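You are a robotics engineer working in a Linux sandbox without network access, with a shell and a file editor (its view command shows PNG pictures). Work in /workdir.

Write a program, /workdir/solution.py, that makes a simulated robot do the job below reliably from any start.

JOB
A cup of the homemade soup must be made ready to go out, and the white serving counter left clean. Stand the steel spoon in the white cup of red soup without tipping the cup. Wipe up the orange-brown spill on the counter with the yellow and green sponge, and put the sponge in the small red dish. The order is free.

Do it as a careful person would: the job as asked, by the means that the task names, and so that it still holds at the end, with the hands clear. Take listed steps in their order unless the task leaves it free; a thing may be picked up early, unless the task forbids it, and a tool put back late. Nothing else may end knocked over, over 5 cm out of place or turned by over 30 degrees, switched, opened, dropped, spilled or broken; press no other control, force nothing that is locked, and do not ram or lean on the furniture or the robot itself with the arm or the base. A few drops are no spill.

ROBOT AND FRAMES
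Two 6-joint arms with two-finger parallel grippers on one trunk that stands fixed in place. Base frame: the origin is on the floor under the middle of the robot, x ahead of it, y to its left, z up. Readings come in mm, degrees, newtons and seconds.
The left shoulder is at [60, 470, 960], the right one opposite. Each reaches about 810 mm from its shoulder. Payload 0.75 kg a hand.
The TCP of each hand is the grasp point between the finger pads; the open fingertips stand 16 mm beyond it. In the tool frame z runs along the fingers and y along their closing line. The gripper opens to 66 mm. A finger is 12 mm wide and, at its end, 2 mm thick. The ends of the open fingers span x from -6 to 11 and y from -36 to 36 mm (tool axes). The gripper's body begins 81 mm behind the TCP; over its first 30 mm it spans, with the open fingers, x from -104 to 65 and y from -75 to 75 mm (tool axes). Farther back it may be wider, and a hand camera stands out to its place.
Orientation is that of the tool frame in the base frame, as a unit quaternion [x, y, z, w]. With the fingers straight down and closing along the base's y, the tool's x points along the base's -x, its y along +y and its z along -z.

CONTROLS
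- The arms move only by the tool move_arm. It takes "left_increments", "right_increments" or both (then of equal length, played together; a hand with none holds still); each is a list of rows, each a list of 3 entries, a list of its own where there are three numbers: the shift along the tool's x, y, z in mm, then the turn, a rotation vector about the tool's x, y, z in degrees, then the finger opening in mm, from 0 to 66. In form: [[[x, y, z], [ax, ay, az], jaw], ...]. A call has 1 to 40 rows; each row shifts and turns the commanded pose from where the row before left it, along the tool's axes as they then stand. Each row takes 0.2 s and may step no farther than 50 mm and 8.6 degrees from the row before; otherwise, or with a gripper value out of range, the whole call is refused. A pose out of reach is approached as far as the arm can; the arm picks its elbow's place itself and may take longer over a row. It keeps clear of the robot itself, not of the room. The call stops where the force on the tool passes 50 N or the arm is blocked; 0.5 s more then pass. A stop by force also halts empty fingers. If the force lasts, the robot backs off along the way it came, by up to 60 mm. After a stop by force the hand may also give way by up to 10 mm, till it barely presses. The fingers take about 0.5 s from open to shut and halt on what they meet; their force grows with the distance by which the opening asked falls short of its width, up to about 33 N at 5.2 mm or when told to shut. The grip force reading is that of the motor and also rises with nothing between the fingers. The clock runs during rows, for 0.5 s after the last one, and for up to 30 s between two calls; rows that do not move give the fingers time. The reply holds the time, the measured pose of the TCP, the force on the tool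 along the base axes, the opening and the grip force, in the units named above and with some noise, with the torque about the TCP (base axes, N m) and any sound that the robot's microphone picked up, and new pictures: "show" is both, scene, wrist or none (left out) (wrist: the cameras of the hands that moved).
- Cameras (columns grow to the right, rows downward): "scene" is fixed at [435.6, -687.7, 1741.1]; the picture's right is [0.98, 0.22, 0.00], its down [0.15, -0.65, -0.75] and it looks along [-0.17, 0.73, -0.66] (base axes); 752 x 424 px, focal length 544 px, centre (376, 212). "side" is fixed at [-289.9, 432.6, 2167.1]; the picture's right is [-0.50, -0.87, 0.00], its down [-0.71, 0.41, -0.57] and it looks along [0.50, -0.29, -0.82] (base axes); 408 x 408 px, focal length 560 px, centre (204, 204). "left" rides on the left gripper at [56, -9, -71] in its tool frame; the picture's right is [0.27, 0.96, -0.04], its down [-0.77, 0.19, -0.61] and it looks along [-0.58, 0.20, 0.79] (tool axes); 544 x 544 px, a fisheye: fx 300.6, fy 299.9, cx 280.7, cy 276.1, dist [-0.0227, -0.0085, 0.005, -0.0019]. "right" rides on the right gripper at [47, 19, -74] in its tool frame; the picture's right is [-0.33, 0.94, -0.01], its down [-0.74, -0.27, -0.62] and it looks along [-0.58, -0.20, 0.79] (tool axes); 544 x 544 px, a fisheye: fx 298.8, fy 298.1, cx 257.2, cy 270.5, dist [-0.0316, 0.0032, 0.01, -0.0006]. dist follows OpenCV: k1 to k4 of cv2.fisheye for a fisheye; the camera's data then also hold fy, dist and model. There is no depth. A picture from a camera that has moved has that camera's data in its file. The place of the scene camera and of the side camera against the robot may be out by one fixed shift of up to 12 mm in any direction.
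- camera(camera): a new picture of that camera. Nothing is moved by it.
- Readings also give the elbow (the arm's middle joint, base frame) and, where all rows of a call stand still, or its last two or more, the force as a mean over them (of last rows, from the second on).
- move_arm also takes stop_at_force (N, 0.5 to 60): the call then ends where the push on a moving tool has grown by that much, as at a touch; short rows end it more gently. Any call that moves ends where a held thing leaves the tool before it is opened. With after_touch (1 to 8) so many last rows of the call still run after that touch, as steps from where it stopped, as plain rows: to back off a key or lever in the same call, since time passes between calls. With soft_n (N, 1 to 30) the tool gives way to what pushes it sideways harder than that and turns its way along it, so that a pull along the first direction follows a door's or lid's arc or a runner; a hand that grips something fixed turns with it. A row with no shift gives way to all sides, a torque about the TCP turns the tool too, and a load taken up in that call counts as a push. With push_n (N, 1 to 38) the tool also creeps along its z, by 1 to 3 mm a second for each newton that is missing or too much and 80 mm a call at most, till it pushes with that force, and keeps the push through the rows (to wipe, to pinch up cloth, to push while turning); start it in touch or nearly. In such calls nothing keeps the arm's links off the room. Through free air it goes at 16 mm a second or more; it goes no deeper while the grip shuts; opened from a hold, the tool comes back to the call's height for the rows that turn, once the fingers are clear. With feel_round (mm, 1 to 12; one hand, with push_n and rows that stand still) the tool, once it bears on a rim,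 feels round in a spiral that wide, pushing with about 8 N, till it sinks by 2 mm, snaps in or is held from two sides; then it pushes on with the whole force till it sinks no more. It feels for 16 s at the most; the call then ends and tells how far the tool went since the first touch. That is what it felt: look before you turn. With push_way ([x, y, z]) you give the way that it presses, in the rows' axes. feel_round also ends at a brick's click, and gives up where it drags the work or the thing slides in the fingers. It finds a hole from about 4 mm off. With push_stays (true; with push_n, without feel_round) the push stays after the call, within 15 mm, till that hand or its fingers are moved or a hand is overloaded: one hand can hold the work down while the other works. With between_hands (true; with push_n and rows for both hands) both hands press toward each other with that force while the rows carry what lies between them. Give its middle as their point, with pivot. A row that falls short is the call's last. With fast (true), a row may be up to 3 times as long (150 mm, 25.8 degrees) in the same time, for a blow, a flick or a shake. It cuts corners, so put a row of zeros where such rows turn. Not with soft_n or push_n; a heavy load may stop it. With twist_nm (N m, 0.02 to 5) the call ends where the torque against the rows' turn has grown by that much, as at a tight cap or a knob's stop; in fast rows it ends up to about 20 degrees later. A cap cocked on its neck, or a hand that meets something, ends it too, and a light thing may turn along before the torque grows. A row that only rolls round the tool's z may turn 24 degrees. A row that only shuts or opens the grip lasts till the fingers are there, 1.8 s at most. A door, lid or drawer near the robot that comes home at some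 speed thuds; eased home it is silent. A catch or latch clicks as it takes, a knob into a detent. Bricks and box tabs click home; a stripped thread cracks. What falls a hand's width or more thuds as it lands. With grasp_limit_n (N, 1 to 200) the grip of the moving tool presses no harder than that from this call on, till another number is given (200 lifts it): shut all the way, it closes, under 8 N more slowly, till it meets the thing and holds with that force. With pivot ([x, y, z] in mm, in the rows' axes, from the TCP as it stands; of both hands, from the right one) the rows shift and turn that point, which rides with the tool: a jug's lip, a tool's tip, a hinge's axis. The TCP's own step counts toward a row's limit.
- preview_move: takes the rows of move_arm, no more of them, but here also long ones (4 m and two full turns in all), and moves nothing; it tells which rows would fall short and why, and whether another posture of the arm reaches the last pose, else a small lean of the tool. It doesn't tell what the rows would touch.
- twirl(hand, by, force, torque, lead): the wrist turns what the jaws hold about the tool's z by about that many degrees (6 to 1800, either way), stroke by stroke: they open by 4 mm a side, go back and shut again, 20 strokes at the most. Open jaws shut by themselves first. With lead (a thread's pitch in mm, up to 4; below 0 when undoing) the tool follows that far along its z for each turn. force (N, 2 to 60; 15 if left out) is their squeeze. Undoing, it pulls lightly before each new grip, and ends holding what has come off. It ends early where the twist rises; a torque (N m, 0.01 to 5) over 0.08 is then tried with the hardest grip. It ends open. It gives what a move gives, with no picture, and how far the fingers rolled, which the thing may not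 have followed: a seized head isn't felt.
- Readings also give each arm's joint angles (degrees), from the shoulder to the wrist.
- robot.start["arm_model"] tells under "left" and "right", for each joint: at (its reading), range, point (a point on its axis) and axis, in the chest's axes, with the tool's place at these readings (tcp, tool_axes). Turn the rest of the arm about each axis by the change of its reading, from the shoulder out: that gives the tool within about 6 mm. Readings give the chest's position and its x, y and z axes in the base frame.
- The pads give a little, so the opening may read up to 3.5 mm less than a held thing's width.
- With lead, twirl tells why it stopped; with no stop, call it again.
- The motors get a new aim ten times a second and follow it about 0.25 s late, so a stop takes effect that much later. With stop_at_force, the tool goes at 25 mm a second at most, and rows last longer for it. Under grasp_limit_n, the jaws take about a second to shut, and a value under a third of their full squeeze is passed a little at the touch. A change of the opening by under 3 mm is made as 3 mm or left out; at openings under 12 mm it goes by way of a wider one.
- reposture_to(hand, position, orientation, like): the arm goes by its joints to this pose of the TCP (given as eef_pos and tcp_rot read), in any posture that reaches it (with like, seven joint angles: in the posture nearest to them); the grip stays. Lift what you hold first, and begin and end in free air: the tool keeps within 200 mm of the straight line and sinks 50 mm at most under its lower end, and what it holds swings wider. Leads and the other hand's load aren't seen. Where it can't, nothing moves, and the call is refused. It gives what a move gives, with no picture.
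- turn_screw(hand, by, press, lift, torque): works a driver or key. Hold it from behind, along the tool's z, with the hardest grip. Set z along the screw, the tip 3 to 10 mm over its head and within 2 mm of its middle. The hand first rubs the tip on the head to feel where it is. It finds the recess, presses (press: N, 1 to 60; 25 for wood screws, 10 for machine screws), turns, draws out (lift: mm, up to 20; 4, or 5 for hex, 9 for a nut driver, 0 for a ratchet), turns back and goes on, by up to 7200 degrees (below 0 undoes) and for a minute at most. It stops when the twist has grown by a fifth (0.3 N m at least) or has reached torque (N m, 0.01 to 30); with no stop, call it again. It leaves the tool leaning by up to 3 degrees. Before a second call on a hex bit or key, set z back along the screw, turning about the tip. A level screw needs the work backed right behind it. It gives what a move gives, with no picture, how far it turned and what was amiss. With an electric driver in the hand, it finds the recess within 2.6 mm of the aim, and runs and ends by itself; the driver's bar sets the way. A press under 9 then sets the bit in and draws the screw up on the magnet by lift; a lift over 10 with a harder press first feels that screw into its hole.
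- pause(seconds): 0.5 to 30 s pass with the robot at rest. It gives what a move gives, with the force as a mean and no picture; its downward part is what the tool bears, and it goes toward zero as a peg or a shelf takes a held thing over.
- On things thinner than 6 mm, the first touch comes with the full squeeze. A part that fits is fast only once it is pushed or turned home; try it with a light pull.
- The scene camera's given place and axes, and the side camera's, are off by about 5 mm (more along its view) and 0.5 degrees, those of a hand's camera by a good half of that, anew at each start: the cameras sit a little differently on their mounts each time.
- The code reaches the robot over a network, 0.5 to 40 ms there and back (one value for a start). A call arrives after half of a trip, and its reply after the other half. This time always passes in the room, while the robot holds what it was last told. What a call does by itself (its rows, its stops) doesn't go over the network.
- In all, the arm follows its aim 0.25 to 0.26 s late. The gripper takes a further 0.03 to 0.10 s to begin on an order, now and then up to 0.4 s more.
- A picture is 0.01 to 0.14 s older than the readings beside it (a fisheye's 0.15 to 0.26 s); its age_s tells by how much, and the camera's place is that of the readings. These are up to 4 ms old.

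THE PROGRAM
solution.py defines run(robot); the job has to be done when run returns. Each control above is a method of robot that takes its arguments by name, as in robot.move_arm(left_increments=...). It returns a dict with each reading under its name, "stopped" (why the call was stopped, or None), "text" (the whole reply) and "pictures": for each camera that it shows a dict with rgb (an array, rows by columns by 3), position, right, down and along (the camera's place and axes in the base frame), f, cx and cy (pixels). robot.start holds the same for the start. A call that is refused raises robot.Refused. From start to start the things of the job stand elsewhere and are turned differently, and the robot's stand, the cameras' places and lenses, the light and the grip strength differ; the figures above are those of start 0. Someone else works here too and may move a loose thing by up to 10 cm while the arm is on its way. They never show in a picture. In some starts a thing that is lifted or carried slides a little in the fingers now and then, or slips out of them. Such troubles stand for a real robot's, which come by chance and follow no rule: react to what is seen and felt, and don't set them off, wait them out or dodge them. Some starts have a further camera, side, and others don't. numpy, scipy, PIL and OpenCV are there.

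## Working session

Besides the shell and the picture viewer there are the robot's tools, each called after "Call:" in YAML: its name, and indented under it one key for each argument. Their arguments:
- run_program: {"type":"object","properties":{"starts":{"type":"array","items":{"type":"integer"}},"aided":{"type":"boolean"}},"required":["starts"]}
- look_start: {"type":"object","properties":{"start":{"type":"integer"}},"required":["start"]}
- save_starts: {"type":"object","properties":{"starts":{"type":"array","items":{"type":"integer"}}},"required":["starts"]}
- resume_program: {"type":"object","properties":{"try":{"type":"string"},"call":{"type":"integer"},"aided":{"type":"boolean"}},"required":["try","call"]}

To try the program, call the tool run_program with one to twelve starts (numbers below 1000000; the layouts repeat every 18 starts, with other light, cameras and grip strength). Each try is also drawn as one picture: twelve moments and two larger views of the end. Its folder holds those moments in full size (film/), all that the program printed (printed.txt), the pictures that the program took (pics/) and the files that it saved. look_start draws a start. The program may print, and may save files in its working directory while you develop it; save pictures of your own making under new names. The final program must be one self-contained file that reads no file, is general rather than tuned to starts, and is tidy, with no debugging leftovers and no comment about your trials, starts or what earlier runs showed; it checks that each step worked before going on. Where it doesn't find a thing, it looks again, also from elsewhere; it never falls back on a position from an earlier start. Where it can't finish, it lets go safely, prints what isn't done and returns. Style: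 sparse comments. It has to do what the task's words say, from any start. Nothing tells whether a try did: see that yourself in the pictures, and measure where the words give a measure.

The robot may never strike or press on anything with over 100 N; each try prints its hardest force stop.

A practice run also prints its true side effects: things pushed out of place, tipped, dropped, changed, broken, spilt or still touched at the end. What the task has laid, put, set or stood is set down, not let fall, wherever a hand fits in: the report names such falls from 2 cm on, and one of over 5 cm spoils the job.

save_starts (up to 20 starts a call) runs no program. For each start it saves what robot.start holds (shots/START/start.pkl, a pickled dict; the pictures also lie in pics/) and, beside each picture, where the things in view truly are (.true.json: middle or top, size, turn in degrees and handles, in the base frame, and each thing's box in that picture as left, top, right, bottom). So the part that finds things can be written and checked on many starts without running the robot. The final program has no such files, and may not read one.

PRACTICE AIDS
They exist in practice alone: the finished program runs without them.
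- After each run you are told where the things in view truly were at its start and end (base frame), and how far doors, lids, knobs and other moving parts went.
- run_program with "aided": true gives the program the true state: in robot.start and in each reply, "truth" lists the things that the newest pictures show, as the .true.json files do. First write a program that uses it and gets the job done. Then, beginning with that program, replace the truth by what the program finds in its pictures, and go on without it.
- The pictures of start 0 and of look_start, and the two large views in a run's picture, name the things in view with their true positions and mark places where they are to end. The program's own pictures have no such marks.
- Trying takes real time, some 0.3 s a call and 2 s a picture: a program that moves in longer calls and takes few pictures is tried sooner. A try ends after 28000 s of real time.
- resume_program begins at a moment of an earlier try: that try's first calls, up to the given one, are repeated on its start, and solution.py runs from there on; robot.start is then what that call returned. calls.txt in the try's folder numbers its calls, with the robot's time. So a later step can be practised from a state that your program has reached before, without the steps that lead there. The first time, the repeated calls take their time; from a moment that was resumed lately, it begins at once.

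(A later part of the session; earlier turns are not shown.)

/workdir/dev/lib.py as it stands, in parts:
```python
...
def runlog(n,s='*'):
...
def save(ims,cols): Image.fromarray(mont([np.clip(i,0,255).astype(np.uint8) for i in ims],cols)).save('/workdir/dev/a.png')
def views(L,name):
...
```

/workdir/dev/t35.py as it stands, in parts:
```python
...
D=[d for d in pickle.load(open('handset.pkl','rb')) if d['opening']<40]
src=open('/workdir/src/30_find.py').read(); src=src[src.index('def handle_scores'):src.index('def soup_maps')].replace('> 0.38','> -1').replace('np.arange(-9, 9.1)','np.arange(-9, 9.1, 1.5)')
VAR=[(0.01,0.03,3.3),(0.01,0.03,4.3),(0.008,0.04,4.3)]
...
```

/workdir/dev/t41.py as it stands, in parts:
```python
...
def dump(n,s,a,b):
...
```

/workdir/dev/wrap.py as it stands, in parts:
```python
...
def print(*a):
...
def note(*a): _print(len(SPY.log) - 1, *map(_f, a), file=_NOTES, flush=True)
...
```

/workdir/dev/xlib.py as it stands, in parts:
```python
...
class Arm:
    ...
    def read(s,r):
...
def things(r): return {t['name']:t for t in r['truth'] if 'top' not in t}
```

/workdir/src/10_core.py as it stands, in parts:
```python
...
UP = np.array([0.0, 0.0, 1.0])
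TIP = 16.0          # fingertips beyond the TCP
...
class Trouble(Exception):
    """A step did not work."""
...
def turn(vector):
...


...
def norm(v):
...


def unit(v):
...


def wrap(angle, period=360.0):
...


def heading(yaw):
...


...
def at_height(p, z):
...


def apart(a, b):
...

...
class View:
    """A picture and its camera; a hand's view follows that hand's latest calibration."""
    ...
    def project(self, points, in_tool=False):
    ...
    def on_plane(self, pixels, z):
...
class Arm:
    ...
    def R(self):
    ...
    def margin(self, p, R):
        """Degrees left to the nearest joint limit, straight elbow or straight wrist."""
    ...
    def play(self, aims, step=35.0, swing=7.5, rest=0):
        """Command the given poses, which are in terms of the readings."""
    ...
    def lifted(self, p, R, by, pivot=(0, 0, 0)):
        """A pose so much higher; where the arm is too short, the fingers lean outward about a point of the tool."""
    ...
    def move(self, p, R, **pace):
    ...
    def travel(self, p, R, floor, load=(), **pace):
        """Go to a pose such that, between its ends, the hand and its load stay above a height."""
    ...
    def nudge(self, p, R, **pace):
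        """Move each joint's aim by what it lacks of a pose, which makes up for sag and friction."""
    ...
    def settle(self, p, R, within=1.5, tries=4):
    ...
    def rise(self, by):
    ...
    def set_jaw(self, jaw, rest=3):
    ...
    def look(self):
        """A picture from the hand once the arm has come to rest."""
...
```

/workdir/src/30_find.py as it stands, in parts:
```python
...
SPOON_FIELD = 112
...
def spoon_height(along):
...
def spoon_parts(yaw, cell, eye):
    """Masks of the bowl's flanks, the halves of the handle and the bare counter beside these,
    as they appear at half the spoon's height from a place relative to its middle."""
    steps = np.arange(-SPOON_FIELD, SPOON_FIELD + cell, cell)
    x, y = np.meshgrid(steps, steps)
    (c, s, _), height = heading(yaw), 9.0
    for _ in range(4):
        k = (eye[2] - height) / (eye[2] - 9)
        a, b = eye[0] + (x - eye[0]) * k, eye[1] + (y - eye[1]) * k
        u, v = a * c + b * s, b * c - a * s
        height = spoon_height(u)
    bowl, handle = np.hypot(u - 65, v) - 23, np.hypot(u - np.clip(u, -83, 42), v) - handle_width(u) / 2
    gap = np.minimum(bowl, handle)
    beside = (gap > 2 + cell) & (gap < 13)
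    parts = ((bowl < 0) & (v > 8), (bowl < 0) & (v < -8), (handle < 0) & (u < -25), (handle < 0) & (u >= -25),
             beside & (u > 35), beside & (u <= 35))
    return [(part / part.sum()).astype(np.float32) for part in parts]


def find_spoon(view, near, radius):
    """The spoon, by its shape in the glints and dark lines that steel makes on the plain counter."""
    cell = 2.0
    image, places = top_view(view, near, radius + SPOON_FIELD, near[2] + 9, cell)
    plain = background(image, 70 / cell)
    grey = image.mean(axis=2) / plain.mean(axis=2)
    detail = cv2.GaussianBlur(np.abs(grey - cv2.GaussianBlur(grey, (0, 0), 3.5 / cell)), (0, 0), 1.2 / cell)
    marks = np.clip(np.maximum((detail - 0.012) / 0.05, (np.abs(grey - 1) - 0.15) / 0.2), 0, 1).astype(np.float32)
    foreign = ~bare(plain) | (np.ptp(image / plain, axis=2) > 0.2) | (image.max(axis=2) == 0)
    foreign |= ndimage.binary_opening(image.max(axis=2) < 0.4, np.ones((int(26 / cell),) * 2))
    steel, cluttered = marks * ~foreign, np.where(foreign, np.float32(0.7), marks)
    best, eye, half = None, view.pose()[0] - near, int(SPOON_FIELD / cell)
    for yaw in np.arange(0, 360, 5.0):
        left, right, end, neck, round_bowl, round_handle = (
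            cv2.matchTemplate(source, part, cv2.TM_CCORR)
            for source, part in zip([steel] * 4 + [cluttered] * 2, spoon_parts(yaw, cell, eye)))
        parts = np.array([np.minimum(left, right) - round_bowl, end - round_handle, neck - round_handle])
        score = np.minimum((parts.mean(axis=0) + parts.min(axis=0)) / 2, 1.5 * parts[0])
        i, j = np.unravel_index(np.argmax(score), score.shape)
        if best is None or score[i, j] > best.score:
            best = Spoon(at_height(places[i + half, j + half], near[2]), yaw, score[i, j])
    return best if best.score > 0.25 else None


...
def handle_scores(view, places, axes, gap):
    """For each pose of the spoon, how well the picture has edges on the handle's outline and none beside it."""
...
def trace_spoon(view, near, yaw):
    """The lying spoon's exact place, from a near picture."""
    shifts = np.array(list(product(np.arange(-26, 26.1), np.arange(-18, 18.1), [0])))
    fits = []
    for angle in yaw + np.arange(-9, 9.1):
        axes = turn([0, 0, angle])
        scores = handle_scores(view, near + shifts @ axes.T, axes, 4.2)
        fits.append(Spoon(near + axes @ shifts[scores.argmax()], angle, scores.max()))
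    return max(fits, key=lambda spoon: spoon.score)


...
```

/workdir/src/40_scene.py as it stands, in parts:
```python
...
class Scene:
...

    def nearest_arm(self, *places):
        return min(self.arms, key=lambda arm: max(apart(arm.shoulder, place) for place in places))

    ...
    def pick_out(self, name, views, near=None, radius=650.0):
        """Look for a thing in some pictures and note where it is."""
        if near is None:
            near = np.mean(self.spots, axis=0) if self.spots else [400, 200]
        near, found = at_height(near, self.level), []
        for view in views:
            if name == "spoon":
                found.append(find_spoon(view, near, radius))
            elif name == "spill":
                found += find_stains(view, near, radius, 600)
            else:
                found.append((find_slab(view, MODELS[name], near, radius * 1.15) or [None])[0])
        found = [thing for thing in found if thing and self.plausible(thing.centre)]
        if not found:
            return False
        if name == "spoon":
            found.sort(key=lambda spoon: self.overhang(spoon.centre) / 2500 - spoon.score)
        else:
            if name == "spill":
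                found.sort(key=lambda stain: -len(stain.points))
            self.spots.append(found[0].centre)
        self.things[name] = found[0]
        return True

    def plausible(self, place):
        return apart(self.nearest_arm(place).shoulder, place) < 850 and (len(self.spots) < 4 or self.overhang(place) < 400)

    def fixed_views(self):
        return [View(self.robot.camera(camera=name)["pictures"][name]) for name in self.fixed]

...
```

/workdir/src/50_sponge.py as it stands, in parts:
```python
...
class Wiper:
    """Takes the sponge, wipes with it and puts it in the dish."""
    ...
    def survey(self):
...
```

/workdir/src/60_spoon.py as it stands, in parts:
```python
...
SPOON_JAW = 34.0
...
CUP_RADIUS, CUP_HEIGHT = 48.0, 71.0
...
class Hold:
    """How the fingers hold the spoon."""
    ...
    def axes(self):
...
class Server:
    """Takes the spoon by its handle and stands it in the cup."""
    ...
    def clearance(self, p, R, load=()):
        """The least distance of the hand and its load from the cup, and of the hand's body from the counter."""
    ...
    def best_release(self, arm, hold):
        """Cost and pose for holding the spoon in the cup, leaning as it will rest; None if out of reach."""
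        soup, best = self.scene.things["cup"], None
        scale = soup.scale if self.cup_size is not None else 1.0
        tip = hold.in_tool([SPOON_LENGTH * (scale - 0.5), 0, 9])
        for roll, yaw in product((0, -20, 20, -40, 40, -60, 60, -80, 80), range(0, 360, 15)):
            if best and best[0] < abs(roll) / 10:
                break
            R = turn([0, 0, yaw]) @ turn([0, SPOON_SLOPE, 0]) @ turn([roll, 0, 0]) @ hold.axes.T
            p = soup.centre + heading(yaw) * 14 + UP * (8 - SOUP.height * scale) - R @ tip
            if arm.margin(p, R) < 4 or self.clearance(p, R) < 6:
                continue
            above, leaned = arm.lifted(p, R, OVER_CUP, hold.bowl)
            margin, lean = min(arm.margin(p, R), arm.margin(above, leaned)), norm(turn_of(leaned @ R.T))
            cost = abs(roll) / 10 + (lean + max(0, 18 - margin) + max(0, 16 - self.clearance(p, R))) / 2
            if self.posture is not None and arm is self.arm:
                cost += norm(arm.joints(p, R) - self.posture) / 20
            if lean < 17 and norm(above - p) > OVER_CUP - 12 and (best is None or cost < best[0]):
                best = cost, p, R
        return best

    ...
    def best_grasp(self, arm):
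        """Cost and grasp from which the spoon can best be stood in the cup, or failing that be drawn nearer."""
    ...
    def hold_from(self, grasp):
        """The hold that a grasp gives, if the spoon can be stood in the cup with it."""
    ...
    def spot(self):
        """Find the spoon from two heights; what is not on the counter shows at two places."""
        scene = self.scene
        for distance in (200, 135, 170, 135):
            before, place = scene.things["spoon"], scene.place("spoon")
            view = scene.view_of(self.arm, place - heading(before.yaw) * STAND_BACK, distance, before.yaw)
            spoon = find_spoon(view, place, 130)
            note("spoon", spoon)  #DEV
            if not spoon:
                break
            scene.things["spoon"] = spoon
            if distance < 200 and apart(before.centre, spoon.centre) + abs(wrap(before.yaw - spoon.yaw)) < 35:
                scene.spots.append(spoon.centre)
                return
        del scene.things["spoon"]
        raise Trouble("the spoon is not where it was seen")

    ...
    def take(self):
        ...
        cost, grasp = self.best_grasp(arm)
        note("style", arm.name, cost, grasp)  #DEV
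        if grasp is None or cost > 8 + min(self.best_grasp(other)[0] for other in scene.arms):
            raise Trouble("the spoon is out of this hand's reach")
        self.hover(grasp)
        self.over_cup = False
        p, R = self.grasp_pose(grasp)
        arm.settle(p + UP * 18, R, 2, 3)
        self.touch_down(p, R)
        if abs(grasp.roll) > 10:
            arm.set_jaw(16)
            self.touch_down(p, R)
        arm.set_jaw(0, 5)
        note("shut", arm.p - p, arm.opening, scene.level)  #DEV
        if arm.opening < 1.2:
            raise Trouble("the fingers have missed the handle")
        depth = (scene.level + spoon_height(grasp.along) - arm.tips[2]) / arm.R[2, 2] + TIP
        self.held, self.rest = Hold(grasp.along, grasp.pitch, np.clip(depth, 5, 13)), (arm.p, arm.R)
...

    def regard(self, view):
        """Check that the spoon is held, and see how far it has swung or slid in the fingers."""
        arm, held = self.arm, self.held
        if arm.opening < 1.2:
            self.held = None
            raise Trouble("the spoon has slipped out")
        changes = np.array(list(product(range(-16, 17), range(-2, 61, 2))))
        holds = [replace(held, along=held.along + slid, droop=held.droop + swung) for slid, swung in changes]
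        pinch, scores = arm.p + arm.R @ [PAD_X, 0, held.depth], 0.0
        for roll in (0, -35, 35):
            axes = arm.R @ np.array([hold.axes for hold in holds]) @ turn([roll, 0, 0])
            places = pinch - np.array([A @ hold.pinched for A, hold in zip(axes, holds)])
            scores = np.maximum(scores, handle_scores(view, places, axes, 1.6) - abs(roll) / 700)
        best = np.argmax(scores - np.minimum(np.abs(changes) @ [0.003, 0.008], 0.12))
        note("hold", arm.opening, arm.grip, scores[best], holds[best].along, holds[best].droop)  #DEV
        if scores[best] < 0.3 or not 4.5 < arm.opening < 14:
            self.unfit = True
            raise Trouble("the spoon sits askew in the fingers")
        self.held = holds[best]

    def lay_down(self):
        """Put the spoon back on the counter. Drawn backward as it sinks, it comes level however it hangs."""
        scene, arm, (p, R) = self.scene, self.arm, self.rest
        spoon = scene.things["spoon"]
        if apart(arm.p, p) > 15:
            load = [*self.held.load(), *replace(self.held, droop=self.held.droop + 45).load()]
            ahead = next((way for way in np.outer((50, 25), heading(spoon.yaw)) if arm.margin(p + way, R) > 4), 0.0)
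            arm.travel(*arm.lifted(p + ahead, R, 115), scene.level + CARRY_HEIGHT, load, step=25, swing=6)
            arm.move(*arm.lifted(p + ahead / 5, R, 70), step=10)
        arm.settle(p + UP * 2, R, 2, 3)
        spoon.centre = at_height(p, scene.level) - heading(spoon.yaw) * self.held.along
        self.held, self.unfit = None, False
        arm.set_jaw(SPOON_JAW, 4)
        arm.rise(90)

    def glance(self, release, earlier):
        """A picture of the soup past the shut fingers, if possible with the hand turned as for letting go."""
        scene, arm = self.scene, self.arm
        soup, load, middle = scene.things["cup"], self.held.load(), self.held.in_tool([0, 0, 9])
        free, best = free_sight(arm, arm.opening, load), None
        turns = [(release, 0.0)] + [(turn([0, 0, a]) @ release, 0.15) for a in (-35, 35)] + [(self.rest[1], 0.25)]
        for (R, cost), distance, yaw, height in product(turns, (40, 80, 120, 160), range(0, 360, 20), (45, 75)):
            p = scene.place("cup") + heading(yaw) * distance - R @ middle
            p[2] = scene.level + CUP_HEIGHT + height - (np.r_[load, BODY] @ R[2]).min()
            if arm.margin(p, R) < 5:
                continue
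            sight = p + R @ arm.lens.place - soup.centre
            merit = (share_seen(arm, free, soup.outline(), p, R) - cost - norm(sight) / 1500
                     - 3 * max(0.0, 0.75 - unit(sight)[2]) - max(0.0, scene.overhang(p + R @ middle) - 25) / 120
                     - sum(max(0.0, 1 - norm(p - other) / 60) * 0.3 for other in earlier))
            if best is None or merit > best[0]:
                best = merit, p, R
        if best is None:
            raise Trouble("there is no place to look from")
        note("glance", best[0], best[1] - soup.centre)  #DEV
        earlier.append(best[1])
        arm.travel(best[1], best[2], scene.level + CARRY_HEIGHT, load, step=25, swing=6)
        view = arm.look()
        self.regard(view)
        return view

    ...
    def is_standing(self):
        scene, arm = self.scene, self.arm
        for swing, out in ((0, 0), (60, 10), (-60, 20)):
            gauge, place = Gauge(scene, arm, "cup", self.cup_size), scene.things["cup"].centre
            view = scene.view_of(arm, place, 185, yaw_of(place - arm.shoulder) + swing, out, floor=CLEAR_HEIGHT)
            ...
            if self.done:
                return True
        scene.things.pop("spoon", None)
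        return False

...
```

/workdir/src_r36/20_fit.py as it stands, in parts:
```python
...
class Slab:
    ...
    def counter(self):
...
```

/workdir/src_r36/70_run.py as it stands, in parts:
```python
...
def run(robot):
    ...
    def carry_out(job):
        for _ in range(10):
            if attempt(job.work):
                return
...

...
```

View /workdir/dev/a.png

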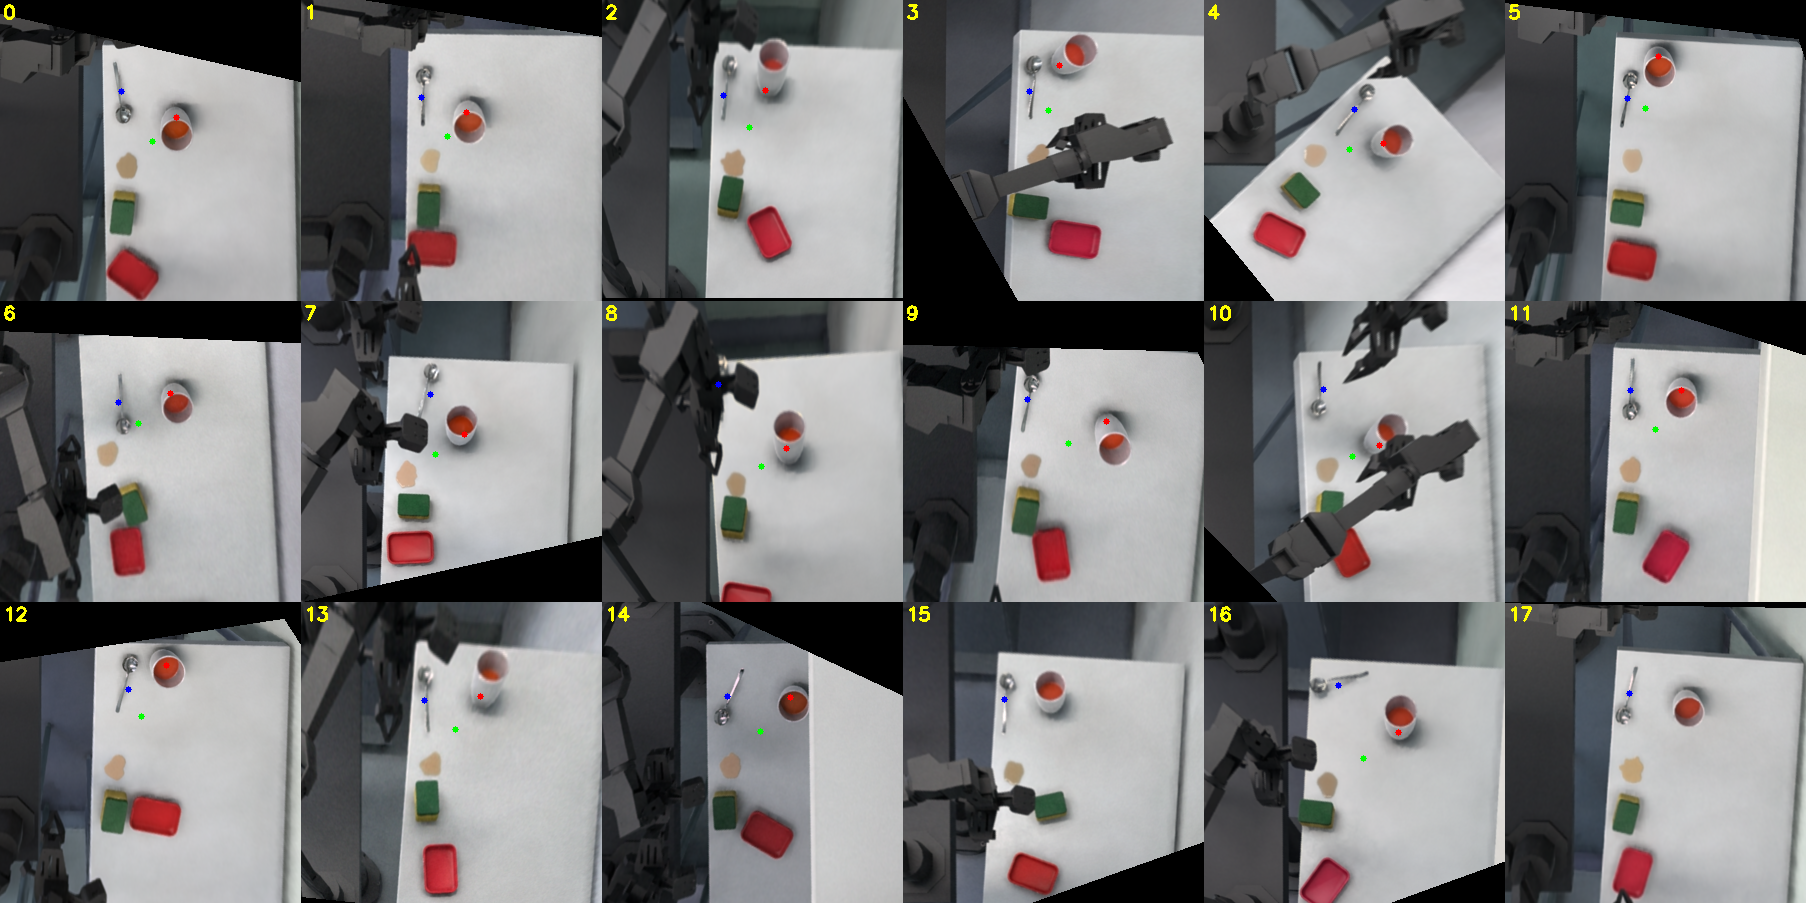

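```bash
cd /workdir && cp -r src src_r38 && cat > dev/ed.py <<'E'
def edit(p,*pairs):
    p='/workdir/'+p; s=open(p).read()
    for a,b in pairs:
        assert s.count(a)==1,(p,a,s.count(a))
        s=s.replace(a,b)
    open(p,'w').write(s)
def between(p,a,b,new):
    p='/workdir/'+p; s=open(p).read(); i=s.index(a); j=s.index(b,i)
    open(p,'w').write(s[:i]+new+s[j:])
E
cd dev && python3 - <<'E'
from ed import *
F='src/60_spoon.py'
between(F,'        self.touch_down(p, R)\n        if abs(grasp.roll)','    def regard(','''        self.touch_down(p)
        if abs(grasp.roll) > 10:
            arm.set_jaw(16)
            self.touch_down(p)
        tips_up = np.abs(R[2, :2]) @ [4.7, arm.jaw / 2 + 1]
        arm.set_jaw(0, 5)
        note("shut", arm.p - p, arm.opening, scene.level)  #DEV
        if arm.opening < 1.2:
            raise Trouble("the fingers have missed the handle")
        depth = TIP + (spoon_height(grasp.along) - tips_up) / R[2, 2]
        self.held, self.rest = Hold(grasp.along, grasp.pitch, np.clip(depth, 5, 13)), (arm.p, arm.R)
        if self.hold_from(grasp) is None or (arm.opening < 5 and grasp.roll):
            self.draw_clear()
            raise Trouble("the spoon had to be drawn to a better place first")
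        if arm.opening < 5:
            self.held = None
            raise Trouble("the fingers have not caught the handle by its edges")
        arm.rise(30)
        self.regard(arm.look())
        self.draw_in()

    def touch_down(self, p):
        """Lower the fingertips until they stop on the counter, and ease the pressure again."""
        arm, stalls = self.arm, 0
        while stalls < 2:
            height = arm.p[2]
            if arm.reading[0][2] - arm.aim[0][2] > 30:
                raise Trouble("the fingers are held up above the counter")
            if height < p[2] - 18:      # the handle juts out over the counter's edge
                return arm.settle(p - UP * 2, arm.R, 2, 3)
            arm.play([(arm.aim[0] + at_height(0.5 * (p - arm.p), -3), arm.aim[1])], rest=1)
            stalls = stalls + 1 if height - arm.p[2] < 0.6 and height < p[2] + 12 else 0
        arm.play([(arm.aim[0] + UP * 3, arm.aim[1])])

    def free_shifts(self, distances):
        """Level moves of the held spoon from its place that keep it off the cup, in reach and over the counter."""
        scene, arm, (p, R) = self.scene, self.arm, self.rest
        place, load = scene.place("spoon"), self.held.load()
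        room, overhang = min(self.clearance(p, R, load), 20) - 2, max(scene.overhang(place), 15)
        shifts = [heading(yaw) * distance for yaw, distance in product(range(0, 360, 20), distances)]
        return [shift for shift in shifts if scene.overhang(place + shift) < overhang and all(
            self.clearance(way, R, load) > room and arm.margin(way, R) > 3 for way in np.linspace(p, p + shift, 5)[1:])]

    def draw_clear(self):
        """Slide the spoon over the counter to where it can be taken better, and leave it there."""
        scene, arm, (p, R) = self.scene, self.arm, self.rest
        spoon, start, shifts = scene.things["spoon"], scene.place("spoon"), self.free_shifts((40, 80))

        def cost(shift):
            spoon.centre = start + shift
            return min(50, *(self.best_grasp(hand)[0] for hand in scene.arms)) + apart(spoon.centre, arm.shoulder) / 100

        self.held = None
        shift = min(shifts, key=cost, default=np.zeros(3))
        note("draw", shift, len(shifts), cost(shift))  #DEV
        spoon.centre, self.draws = start + shift, self.draws + 1
        for k in np.linspace(0, 1, 6):
            arm.nudge(p + shift * k + UP * 5, R, step=8)
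        arm.settle(p + shift + UP * 2, R, 2, 2)
        arm.set_jaw(SPOON_JAW, 4)

    def draw_in(self):
        """Carry the spoon away from the counter's edges before it is lifted high."""
        scene, arm, (p, R) = self.scene, self.arm, self.rest
        load, inward = self.held.load(), (scene.place("cup") + scene.middle()) / 2 - scene.place("spoon")

        def cost(shift):
            return (apart(shift, inward) + 3 * max(0, 45 - self.clearance(p + shift, R, load))
                    + 8 * max(0, 12 - arm.margin(p + shift + UP * 50, R)))

        shift = min([np.zeros(3), *self.free_shifts((30, 60, 90, 120))], key=cost)
        note("in", shift, inward)  #DEV
        self.rest, scene.things["spoon"].centre = (p + shift, R), scene.place("spoon") + shift
        for k in (0.5, 1):
            arm.nudge(*arm.lifted(p + shift * k, R, 30), step=20)

''')
between(F,'    def lay_down(','    def glance(','''    def lay_down(self):
        """Put the spoon back on the counter. Drawn backward as it sinks, it comes level however it hangs."""
        arm, (p, R), way = self.arm, self.rest, heading(self.scene.things["spoon"].yaw)

        def pose(ahead, height, pitch):
            lows = ((p + way * ahead * k, turn(np.cross(way, UP) * pitch * k) @ R) for k in (1, 0.5))
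            return arm.lifted(*next((low for low in lows if arm.margin(*low) > 6), (p, R)), height)

        if apart(arm.p, p) > 15:
            load = [*self.held.load(), *Hold(-80, 90).load()]
            arm.travel(*pose(60, 190, 30), self.scene.level + CUP_HEIGHT + 20, load, step=25, swing=6)
            for stage in (45, 120, 20), (10, 70, 0):
                arm.move(*pose(*stage), step=10)
        arm.settle(p + UP * 2, R, 2, 3)
        self.held, self.unfit = None, False
        arm.set_jaw(SPOON_JAW, 4)
        arm.rise(90)

''')
edit(F,('''        scene.things.pop("spoon", None)
''',''),('self.clearance(p, R) < 6:','self.clearance(p, R) < (3 if self.held else 7):'))
edit('src/40_scene.py',('''            near = np.mean(self.spots, axis=0) if self.spots else [400, 200]
        near, found = at_height(near, self.level), []
''','''            near = self.middle()
        found = []
'''),('''    def nearest_arm(''','''    def middle(self):
        return at_height(np.mean(self.spots, axis=0) if self.spots else [400, 200], self.level)

    def nearest_arm('''))
edit('src/70_run.py',('range(10)','range(20)'))
edit('src/30_find.py',('''        scores = handle_scores(view, near + shifts @ axes.T, axes, 4.2)
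''','''        scores = handle_scores(view, near + shifts @ axes.T, axes, 4.2) - np.abs(shifts[:, 0]) / 300
'''))
E
grep -n "spots" ../src/*.py; cat t28.py; python3 - <<'E'
import pickle
D=pickle.load(open('/workdir/dev/handset.pkl','rb')); print(len(D),D[0].keys(),sum(d['opening']>40 for d in D))
E
cat mkset.py
```

```text
../src/40_scene.py:59:        self.things, self.spots, self.searches = {}, [], []
../src/40_scene.py:68:        return at_height(np.mean(self.spots, axis=0) if self.spots else [400, 200], self.level)
../src/40_scene.py:75:        hull = cv2.convexHull(np.array(self.spots, np.float32)[:, :2].copy())
../src/40_scene.py:98:            self.spots.append(found[0].centre)
../src/40_scene.py:103:        return apart(self.nearest_arm(place).shoulder, place) < 850 and (len(self.spots) < 4 or self.overhang(place) < 400)
../src/60_spoon.py:193:                scene.spots.append(spoon.centre)
from lib import *
import time
from multiprocessing import Pool
cv2.setNumThreads(1)
def one(s):
    d=load(s); T={**truth(s%18),**truth(s)}; t=time.time()
    for n in ('left','right'):
        if n not in d['pictures']: d['pictures'][n]=load(0)['pictures'][n]
    sc=Scene(Fake(d)); o=[]
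    for k,n in (('sponge','sponge'),('dish','red sponge dish'),('cup','soup cup'),('spoon','soup spoon')):
        x=sc.things.get(k); o.append('-' if x is None else '?' if n not in T else '%d'%apart(x.centre,T[n]['centre']))
    sp=sc.things.get('spoon')
    if sp and 'soup spoon' in T: o.append('y%d s%.2f'%(wrap(sp.yaw-T['soup spoon']['yaw']),sp.score))
    o.append('spill' if 'spill' in sc.things else 'NOSPILL')
    t0=time.time()-t
    if 'soup spoon' in T and 'soup cup' in T:
        sc.level=T['soup spoon']['foot_top_z'][0]; sc.things['spoon']=Spoon(np.array(T['soup spoon']['centre']),T['soup spoon']['yaw'],1)
        sc.things['cup']=replace(SOUP,centre=at_height(T['soup cup']['centre'],sc.level+36),size=np.array(SOUP.usual))
        v=Server(sc); o.append('oh%d cup%d'%(sc.overhang(T['soup spoon']['centre']),apart(T['soup spoon']['centre'],T['soup cup']['centre']))); o+=['%.1f %s'%v.best_grasp(a) for a in sc.arms]
    return '%2d '%s+' '.join(o)+' %.1fs %.1fs'%(t0,time.time()-t-t0)
print('\n'.join(Pool(2).map(one,range(36))))
200 dict_keys(['tag', 'pic', 'reading', 'opening', 'offsets', 'mount', 't']) 114
from lib import *
import re
out=[]
for d in sorted(glob.glob('/workdir/runs/03[3-9]*')):
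    if not os.path.exists(d+'/log.pkl') or not os.path.exists(d+'/notes.txt'): continue
    L=pickle.load(open(d+'/log.pkl','rb')); N=open(d+'/notes.txt').read().split('\n')
    offs={}
    for l in N:
        m=re.match(r'(\d+) (cup|dish|sponge) \d \w* ?\[.*?\] \S+ \[.*?\] \[(.*?)\] miss (\S+)',l)
        if m and float(m[4])<1.6: offs[int(m[1])]=np.array(m[3].split(),float)
    ids=[int(l.split()[0]) for l in N if re.match(r'\d+ spoon',l)]
    for name in ('left','right'):
        try: a,V=views(L,name)
        except Exception as e: continue
        o=np.zeros(6)
        for i in sorted(V):
            o=offs.get(i,o)
            if V[i].opening>60: calibrate(a,V[i])
            t=[t for t in L[i][2].get('truth') or [] if t['name']=='soup spoon' and 'centre' in t]
            if i in ids and t and t[0].get('tilt',0)<15:
                out.append(dict(tag=d.split('/')[-1][1:].replace('start','')+':%d'%i,pic=V[i].data,reading=V[i].reading,opening=V[i].opening,offsets=o,mount=a.mount.copy(),t=t[0]))
pickle.dump(out,open('handset.pkl','wb')); print(len(out))
```

```bash
cd /workdir/dev && python3 - <<'E'
from ed import *
edit('src/30_find.py',('''             beside & (u > 35), beside & (u <= 35))
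''','''             beside & (u > 35), beside & (u < -25), beside & (np.abs(u - 5) <= 30))
'''),('''        left, right, end, neck, round_bowl, round_handle = (
            cv2.matchTemplate(source, part, cv2.TM_CCORR)
            for source, part in zip([steel] * 4 + [cluttered] * 2, spoon_parts(yaw, cell, eye)))
        parts = np.array([np.minimum(left, right) - round_bowl, end - round_handle, neck - round_handle])
''','''        left, right, end, neck, round_bowl, round_end, round_neck = (
            cv2.matchTemplate(source, part, cv2.TM_CCORR) for source, part in zip(sources, spoon_parts(yaw, cell, eye)))
        parts = np.array([np.minimum(left, right) - round_bowl, end - round_end, neck - round_neck])
'''),('''    steel, cluttered = marks * ~foreign, np.where(foreign, np.float32(0.7), marks)
''','''    # Only the handle's end may be hidden or jut out over the counter's edge.
    sources = [np.where(foreign, np.float32(mark), marks) for mark in (0, 0, 0.3, 0, 0.7, 0.1, 0.7)]
'''))
E
cat > t45.py <<'E'
from lib import *
import re
from multiprocessing import Pool
cv2.setNumThreads(1)
O=types.ModuleType('O'); sys.modules['O']=O
exec(compile(''.join(open(f).read() for f in sorted(glob.glob('/workdir/src_r38/*.py'))),'O','exec'),O.__dict__)
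def one(d):
    L=pickle.load(open(d+'/log.pkl','rb')); N=open(d+'/notes.txt').read().split('\n'); out=[]
    ids=[int(l.split()[0]) for l in N if re.match(r'\d+ spoon',l)]
    z=next(t for _,_,r in L for t in r.get('truth') or [] if t['name']=='sponge')['foot_top_z'][0]
    tr={}; cur=None
    for i,(n,k,r) in enumerate(L):
        t=[t for t in r.get('truth') or [] if t['name']=='soup spoon' and 'centre' in t]
        if t: cur=t[0]
        tr[i]=cur
    items=[]
    for name in ('left','right'):
        try: a,V=views(L,name)
        except Exception: continue
        op=[i for i in sorted(V) if V[i].opening>60]
        for i in op:
            if i in ids or i in op[::4] or (d.endswith('54') and 170<i<240):
                v=V[i]; items.append((i,name,v,v.on_plane(v.project([12,0,200],True),z)[0],130 if i in ids else 320))
    F=[(i,c) for i,(n,k,r) in enumerate(L) for c in r['pictures'] if c in('scene','side')]
    for i,c in F[:2]+F[2:][-2:]: items.append((i,c,View(L[i][2]['pictures'][c]),np.array([400,200,z]),650))
    for i,c,v,near,rad in items:
        row=[d[15:]+':%d'%i,c in('scene','side')]
        for M in (O,S):
            s=M.find_spoon(v,near,rad); t=tr[i]
            ok=bool(s and t and apart(s.centre,t['centre'])<55 and abs(wrap(s.yaw-t['yaw']))<20)
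            row.append(0 if not s else s.score if ok else -s.score)
        out.append(row)
    return out
D=sorted(glob.glob('/workdir/runs/03[78]_*'))
R=sum(Pool(2).map(one,D),[]); pickle.dump(R,open('r45.pkl','wb'))
np.set_printoptions(precision=2)
for fixed in (False,True):
    A=np.array([r[2:] for r in R if r[1]==fixed]); print('fixed',fixed,len(A),'true',(A>0).sum(0),'false',(A<0).sum(0))
    print([(r[0],round(float(r[2]),2),round(float(r[3]),2)) for r in R if r[1]==fixed and np.sign(r[2])!=np.sign(r[3])])
E
time python3 t45.py
```

```text
multiprocessing.pool.RemoteTraceback: 
"""
Traceback (most recent call last):
  File "/workdir/dev/t45.py", line 10, in one
    z=next(t for _,_,r in L for t in r.get('truth') or [] if t['name']=='sponge')['foot_top_z'][0]
      ~~~~~~~~~~~~~~~~~~~~~~~~~~~~~~~~~~~~~~~~~~~~~~~~~~~~~~~~~~~~~~~~~~~~~~~~~~~^^^^^^^^^^^^^^
KeyError: 'foot_top_z'
"""

The above exception was the direct cause of the following exception:

Traceback (most recent call last):
  File "/workdir/dev/t45.py", line 35, in <module>
    R=sum(Pool(2).map(one,D),[]); pickle.dump(R,open('r45.pkl','wb'))
          ~~~~~~~~~~~^^^^^^^
KeyError: 'foot_top_z'

real	0m1.037s
user	0m0.855s
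sys	0m0.473s
```

```bash
cd /workdir/dev && sed -i "s/if t\['name'\]=='sponge')\['foot_top_z'\]/if t['name']=='soup spoon')['foot_top_z']/" t45.py && time timeout 570 python3 t45.py
```

```text
fixed False 346 true [101 115] false [32 49]
[('37_start37:12', 0.0, -0.25), ('37_start38:121', 0.0, -0.27), ('37_start38:185', 0.0, -0.25), ('37_start39:111', 0.0, -0.37), ('37_start41:12', 0.0, -0.28), ('37_start44:26', 0.0, -0.27), ('37_start45:0', 0.0, -0.3), ('38_start45:0', 0.0, -0.3), ('38_start45:25', -0.35, 0.33), ('38_start45:470', 0.0, -0.3), ('38_start46:26', 0.0, -0.29), ('38_start46:167', 0.0, -0.3), ('38_start47:0', 0.0, 0.27), ('38_start48:0', 0.0, -0.25), ('38_start48:118', 0.0, 0.3), ('38_start48:170', 0.0, -0.25), ('38_start52:0', 0.0, 0.31), ('38_start54:190', 0.0, 0.43), ('38_start54:193', 0.0, 0.44), ('38_start54:199', 0.0, -0.26), ('38_start54:225', 0.0, -0.29), ('38_start54:267', 0.0, 0.44), ('38_start54:414', 0.0, 0.44), ('38_start54:0', 0.0, -0.27), ('38_start54:183', 0.0, 0.29), ('38_start54:209', 0.0, 0.45), ('38_start54:212', 0.0, 0.5), ('38_start54:360', 0.0, 0.47), ('38_start54:404', 0.0, 0.26), ('38_start54:436', 0.0, 0.48), ('38_start55:140', 0.0, -0.26), ('38_start55:249', 0.0, -0.25)]
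fixed True 96 true [43 44] false [23 32]
[('37_start31:0', 0.0, -0.26), ('37_start37:0', 0.0, 0.32), ('37_start44:0', 0.0, -0.27), ('38_start37:0', 0.0, 0.32), ('38_start46:162', 0.0, -0.29), ('38_start46:163', 0.0, -0.27), ('38_start47:0', 0.25, -0.27), ('38_start48:166', 0.0, -0.29), ('38_start50:545', 0.0, -0.25), ('38_start52:169', 0.0, -0.27), ('38_start54:462', 0.0, -0.41)]
real	8m4.285s
user	15m21.964s
sys	0m4.505s
```

```bash
cd /workdir/dev && python3 - <<'E'
import pickle,numpy as np
R=pickle.load(open('r45.pkl','rb')); np.set_printoptions(precision=2,linewidth=200)
for fixed in (False,True):
  for k in (2,3):
    A=np.array([r[k] for r in R if r[1]==fixed]); b=[.25,.3,.35,.4,.45,.5,.6,1]
    print(fixed,k,'true',np.histogram(A,b)[0],'false',np.histogram(-A,b)[0])
  print([(r[0],round(float(r[3]),2)) for r in R if r[1]==fixed and r[3]<-.36])
  print([(r[0],round(float(r[3]),2)) for r in R if r[1]==fixed and 0<r[3]<.4])
E
```

```text
False 2 true [ 0  1  6  6  6 20 62] false [ 6  7 11  5  2  1  0]
False 3 true [ 3  4  4 11  9 21 63] false [19 10 10  7  2  1  0]
[('37_start31:0', -0.37), ('37_start31:219', -0.39), ('37_start36:115', -0.46), ('37_start36:180', -0.42), ('37_start39:111', -0.37), ('37_start40:0', -0.4), ('37_start41:0', -0.45), ('37_start42:0', -0.45), ('37_start42:113', -0.51), ('37_start42:135', -0.5), ('37_start42:200', -0.37), ('38_start37:168', -0.42), ('38_start47:122', -0.4), ('38_start48:0', -0.37), ('38_start53:176', -0.41), ('38_start54:114', -0.41), ('38_start54:242', -0.44), ('38_start55:12', -0.37)]
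[('37_start38:27', 0.37), ('37_start43:0', 0.31), ('37_start45:26', 0.38), ('38_start45:25', 0.33), ('38_start45:122', 0.36), ('38_start47:0', 0.27), ('38_start48:118', 0.3), ('38_start52:0', 0.31), ('38_start54:183', 0.29), ('38_start54:404', 0.26), ('38_start55:118', 0.4)]
True 2 true [ 4  1  0  8  6  9 15] false [9 8 4 1 1 0 0]
True 3 true [ 3  3  0  8  6  8 16] false [13 12  2  5  0  0  0]
[('37_start36:175', -0.44), ('37_start40:163', -0.38), ('37_start42:195', -0.39), ('37_start43:174', -0.41), ('38_start45:630', -0.45), ('38_start54:461', -0.4), ('38_start54:462', -0.41)]
[('37_start37:0', 0.32), ('37_start39:0', 0.26), ('38_start37:0', 0.32), ('38_start51:0', 0.3), ('38_start52:0', 0.34), ('38_start53:0', 0.27)]
```

```bash
cd /workdir/dev && cat > t46.py <<'E'
from lib import *
R=pickle.load(open('r45.pkl','rb')); ims=[]
for tag in dict.fromkeys(r[0] for r in R if not r[1] and r[3]<-.36):
    rs,i=tag.split(':'); i=int(i); n,s=rs.split('_start'); L=runlog(int(n),s)
    z=next(t for _,_,r in L for t in r.get('truth') or [] if t['name']=='soup spoon')['foot_top_z'][0]
    for name in ('left','right'):
        if name not in L[i][2]['pictures']: continue
        a,V=views(L[:i+1],name); v=V[i]
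        sp=find_spoon(v,v.on_plane(v.project([12,0,200],True),z)[0],320)
        if not sp or sp.score<.35: continue
        im=v.rgb.copy(); px=v.project([sp.centre+heading(sp.yaw)*u+UP*9 for u in (-88,65)]).astype(int)
        cv2.line(im,tuple(map(int,px[0])),tuple(map(int,px[1])),(255,0,255),1); cv2.circle(im,tuple(map(int,px[1])),14,(255,0,255),1)
        im=cv2.resize(im,None,fx=.55,fy=.55,interpolation=cv2.INTER_AREA); cv2.putText(im,'%s %.2f el%.2f'%(tag[8:],sp.score,unit(v.pose()[0]-sp.centre)[2]),(3,18),0,.55,(255,255,0),2); ims.append(im)
save(ims,6)
E
python3 t46.py
```

```text
(no output)
```

View /workdir/dev/a.png

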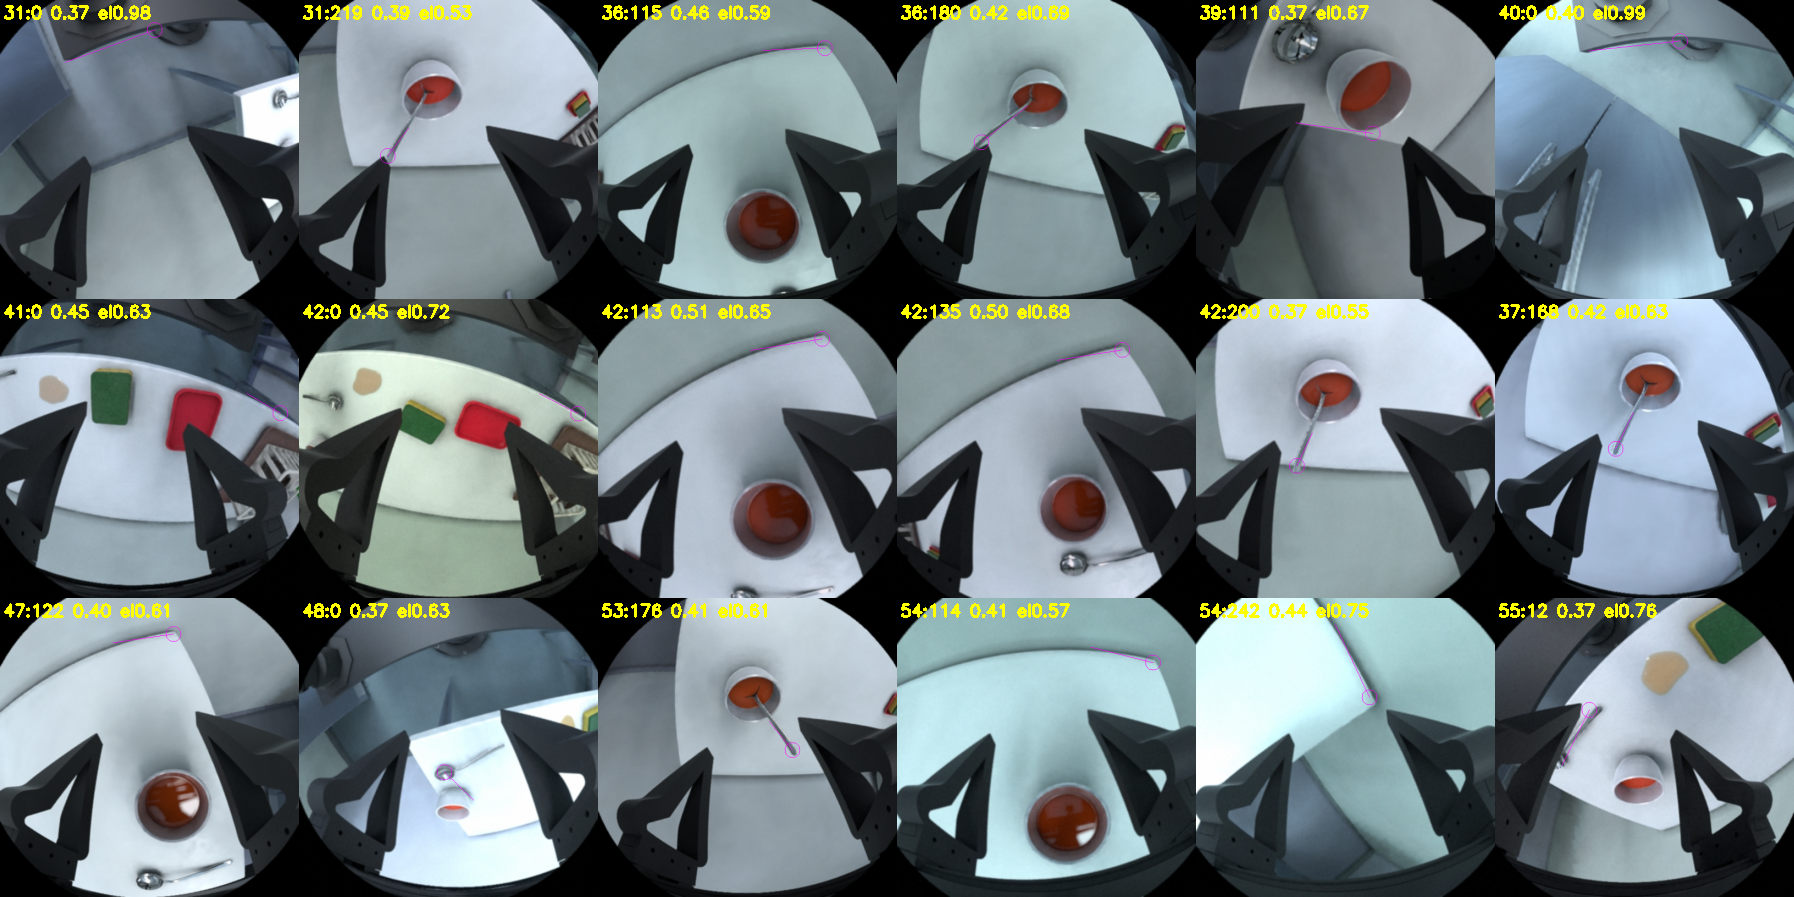

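```bash
cd /workdir/dev && python3 - <<'E'
from ed import *
edit('src/30_find.py',('def find_spoon(view, near, radius):','def find_spoon(view, near, radius, plausible):'),
('''    best, eye, half = None, view.pose()[0] - near, int(SPOON_FIELD / cell)
''','''    best, eye, half = None, view.pose()[0] - near, int(SPOON_FIELD / cell)
    places = places[half:-half, half:-half]
    allowed = plausible(places)
'''),('1.5 * parts[0])\n','1.5 * parts[0]) * allowed\n'),('places[i + half, j + half]','places[i, j]'),
('best.score > 0.25 else','best.score > (0.32 if view.arm else 0.25) else'))
edit('src/40_scene.py',('find_spoon(view, near, radius)','find_spoon(view, near, radius, self.plausible)'))
between('src/40_scene.py','    def plausible(','    def fixed_views','''    def plausible(self, places):
        """Whether places are in reach and, once enough things are found, near one of them."""
        def gap(others):
            return np.min([np.linalg.norm((places - other)[..., :2], axis=-1) for other in others], axis=0)

        return (gap(arm.shoulder for arm in self.arms) < 790) & (len(self.spots) < 4 or gap(self.spots) < 390)

''')
edit('src/60_spoon.py',('find_spoon(view, place, 130)','find_spoon(view, place, 130, scene.plausible)'))
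E
time python3 t28.py | sed 's/Grasp(along=//g;s/pitch=//g;s/roll=//g' | cut -c1-150
cat > forcelay.py <<'E'

Wiper.work = lambda self: self.survey()
_below, _hold_from, _take = Server.soup_below, Server.hold_from, Server.take
def _forced_below(self, view):
    if not hasattr(self, 'laid'):
        self.laid = self.unfit = True
        raise Trouble("forced lay down")
    return _below(self, view)
def _forced_take(self):
    if self.draws: return _take(self)
    Server.hold_from = lambda s, g: None
    try: _take(self)
    finally: Server.hold_from = _hold_from
Server.soup_below, Server.take = _forced_below, _forced_take
E
cd .. && ./build.sh
```

```text
 0 12 13 8 3 y1 s0.72 spill oh173 cup184 22.5 10, -30, -8) 1.7 -20, 0, 0) 6.3s 0.1s
 1 18 20 24 6 y4 s0.65 spill oh145 cup140 8.7 -20, 20, 0) 1.7 -20, 0, 0) 6.3s 0.2s
 2 11 9 6 5 y4 s0.63 spill oh110 cup128 13.5 -35, 20, 0) 1.7 -20, 0, 0) 6.0s 0.2s
 3 22 25 53 37 y0 s0.66 spill oh91 cup118 2.5 -20, 0, 0) 35.3 10, -30, 24) 6.0s 0.1s
 4 8 ? 1 14 y1 s0.58 spill oh113 cup133 1.7 -20, 0, 0) inf None 5.9s 0.1s
 5 36 38 14 26 y0 s0.73 spill oh49 cup157 8.1 -20, 10, 0) 5.7 -20, 0, 8) 6.0s 0.3s
 6 31 33 11 39 y-1 s0.70 spill oh80 cup158 18.6 10, -30, 0) 2.3 -20, -10, 0) 5.9s 0.2s
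 7 17 12 25 24 y-1 s0.67 spill oh160 cup159 14.5 -20, 30, 8) 2.3 -20, -10, 0) 5.9s 0.1s
 8 4 5 19 - spill oh260 cup280 12.3 -20, 40, 0) 2.3 -20, -10, 0) 5.8s 0.1s
 9 25 28 40 18 y0 s0.60 spill oh200 cup246 20.2 -20, 30, 0) 9.1 -20, 0, 0) 5.7s 0.4s
10 33 31 31 39 y0 s0.72 spill oh213 cup235 18.1 10, -30, 0) 4.0 -20, 0, 0) 5.9s 0.2s
11 19 20 4 12 y3 s0.74 spill oh126 cup153 17.5 10, -30, 0) 1.7 -20, 0, 0) 5.7s 0.1s
12 14 14 4 11 y-3 s0.69 spill oh80 cup134 19.2 -50, 40, 0) 3.3 -20, 0, 0) 5.8s 0.1s
13 4 3 13 12 y0 s0.60 spill oh130 cup170 18.7 -50, 20, 0) 3.2 -20, -10, 0) 5.9s 0.3s
14 16 15 8 16 y1 s0.56 spill oh143 cup189 inf None 1.7 -20, 0, 0) 6.0s 0.1s
15 24 17 ? 30 y0 s0.62 spill 5.9s 0.0s
16 14 13 31 15 y3 s0.60 spill oh203 cup228 inf None 4.0 -20, 0, 0) 5.9s 0.2s
17 20 23 ? 16 y0 s0.58 spill 5.9s 0.0s
18 5 3 14 6 y1 s0.69 spill oh186 cup184 22.7 10, -30, -8) 1.7 -20, 0, 0) 5.9s 0.2s
19 26 32 33 6 y4 s0.57 spill oh149 cup140 8.7 -20, 20, 0) 1.7 -20, 0, 0) 5.9s 0.2s
20 17 11 16 30 y4 s0.67 spill oh101 cup128 13.6 -35, 20, 0) 1.7 -20, 0, 0) 5.6s 0.2s
21 18 18 46 29 y0 s0.46 spill oh69 cup118 2.5 -20, 0, 0) 35.3 10, -30, 24) 5.3s 0.1s
22 5 ? 14 9 y-4 s0.55 spill oh117 cup133 1.7 -20, 0, 0) inf None 5.6s 0.1s
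23 44 47 20 32 y0 s0.74 spill oh56 cup157 8.1 -20, 10, 0) 5.7 -20, 0, 8) 5.5s 0.3s
24 32 33 17 27 y4 s0.69 spill oh64 cup158 18.6 10, -30, 0) 2.3 -20, -10, 0) 5.5s 0.2s
25 32 35 14 18 y-1 s0.76 spill oh155 cup159 14.5 -20, 30, 8) 2.3 -20, -10, 0) 5.9s 0.2s
26 15 13 37 18 y1 s0.52 spill oh260 cup280 12.3 -20, 40, 0) 2.3 -20, -10, 0) 5.4s 0.1s
27 32 39 43 10 y5 s0.40 spill oh195 cup246 20.2 -20, 30, 0) 9.1 -20, 0, 0) 5.6s 0.4s
28 40 46 22 18 y0 s0.66 spill oh209 cup235 18.1 10, -30, 0) 4.0 -20, 0, 0) 5.5s 0.2s
29 18 16 4 11 y3 s0.65 spill oh129 cup153 17.5 10, -30, 0) 1.7 -20, 0, 0) 5.3s 0.1s
30 23 26 18 7 y2 s0.64 spill oh89 cup134 19.2 -50, 40, 0) 3.2 -20, 0, 0) 5.5s 0.1s
31 14 15 22 15 y0 s0.65 spill oh141 cup170 18.7 -50, 20, 0) 3.2 -20, -10, 0) 5.1s 0.2s
32 8 7 9 12 y1 s0.58 spill oh150 cup189 inf None 1.7 -20, 0, 0) 5.1s 0.1s
33 63 74 ? 42 y0 s0.60 spill 5.3s 0.0s
34 15 15 17 4 y3 s0.65 spill oh229 cup228 inf None 4.0 -20, 0, 0) 5.2s 0.2s
35 17 12 ? 20 y0 s0.77 spill 5.4s 0.0s
real	1m56.408s
user	3m29.438s
sys	0m2.092s
```

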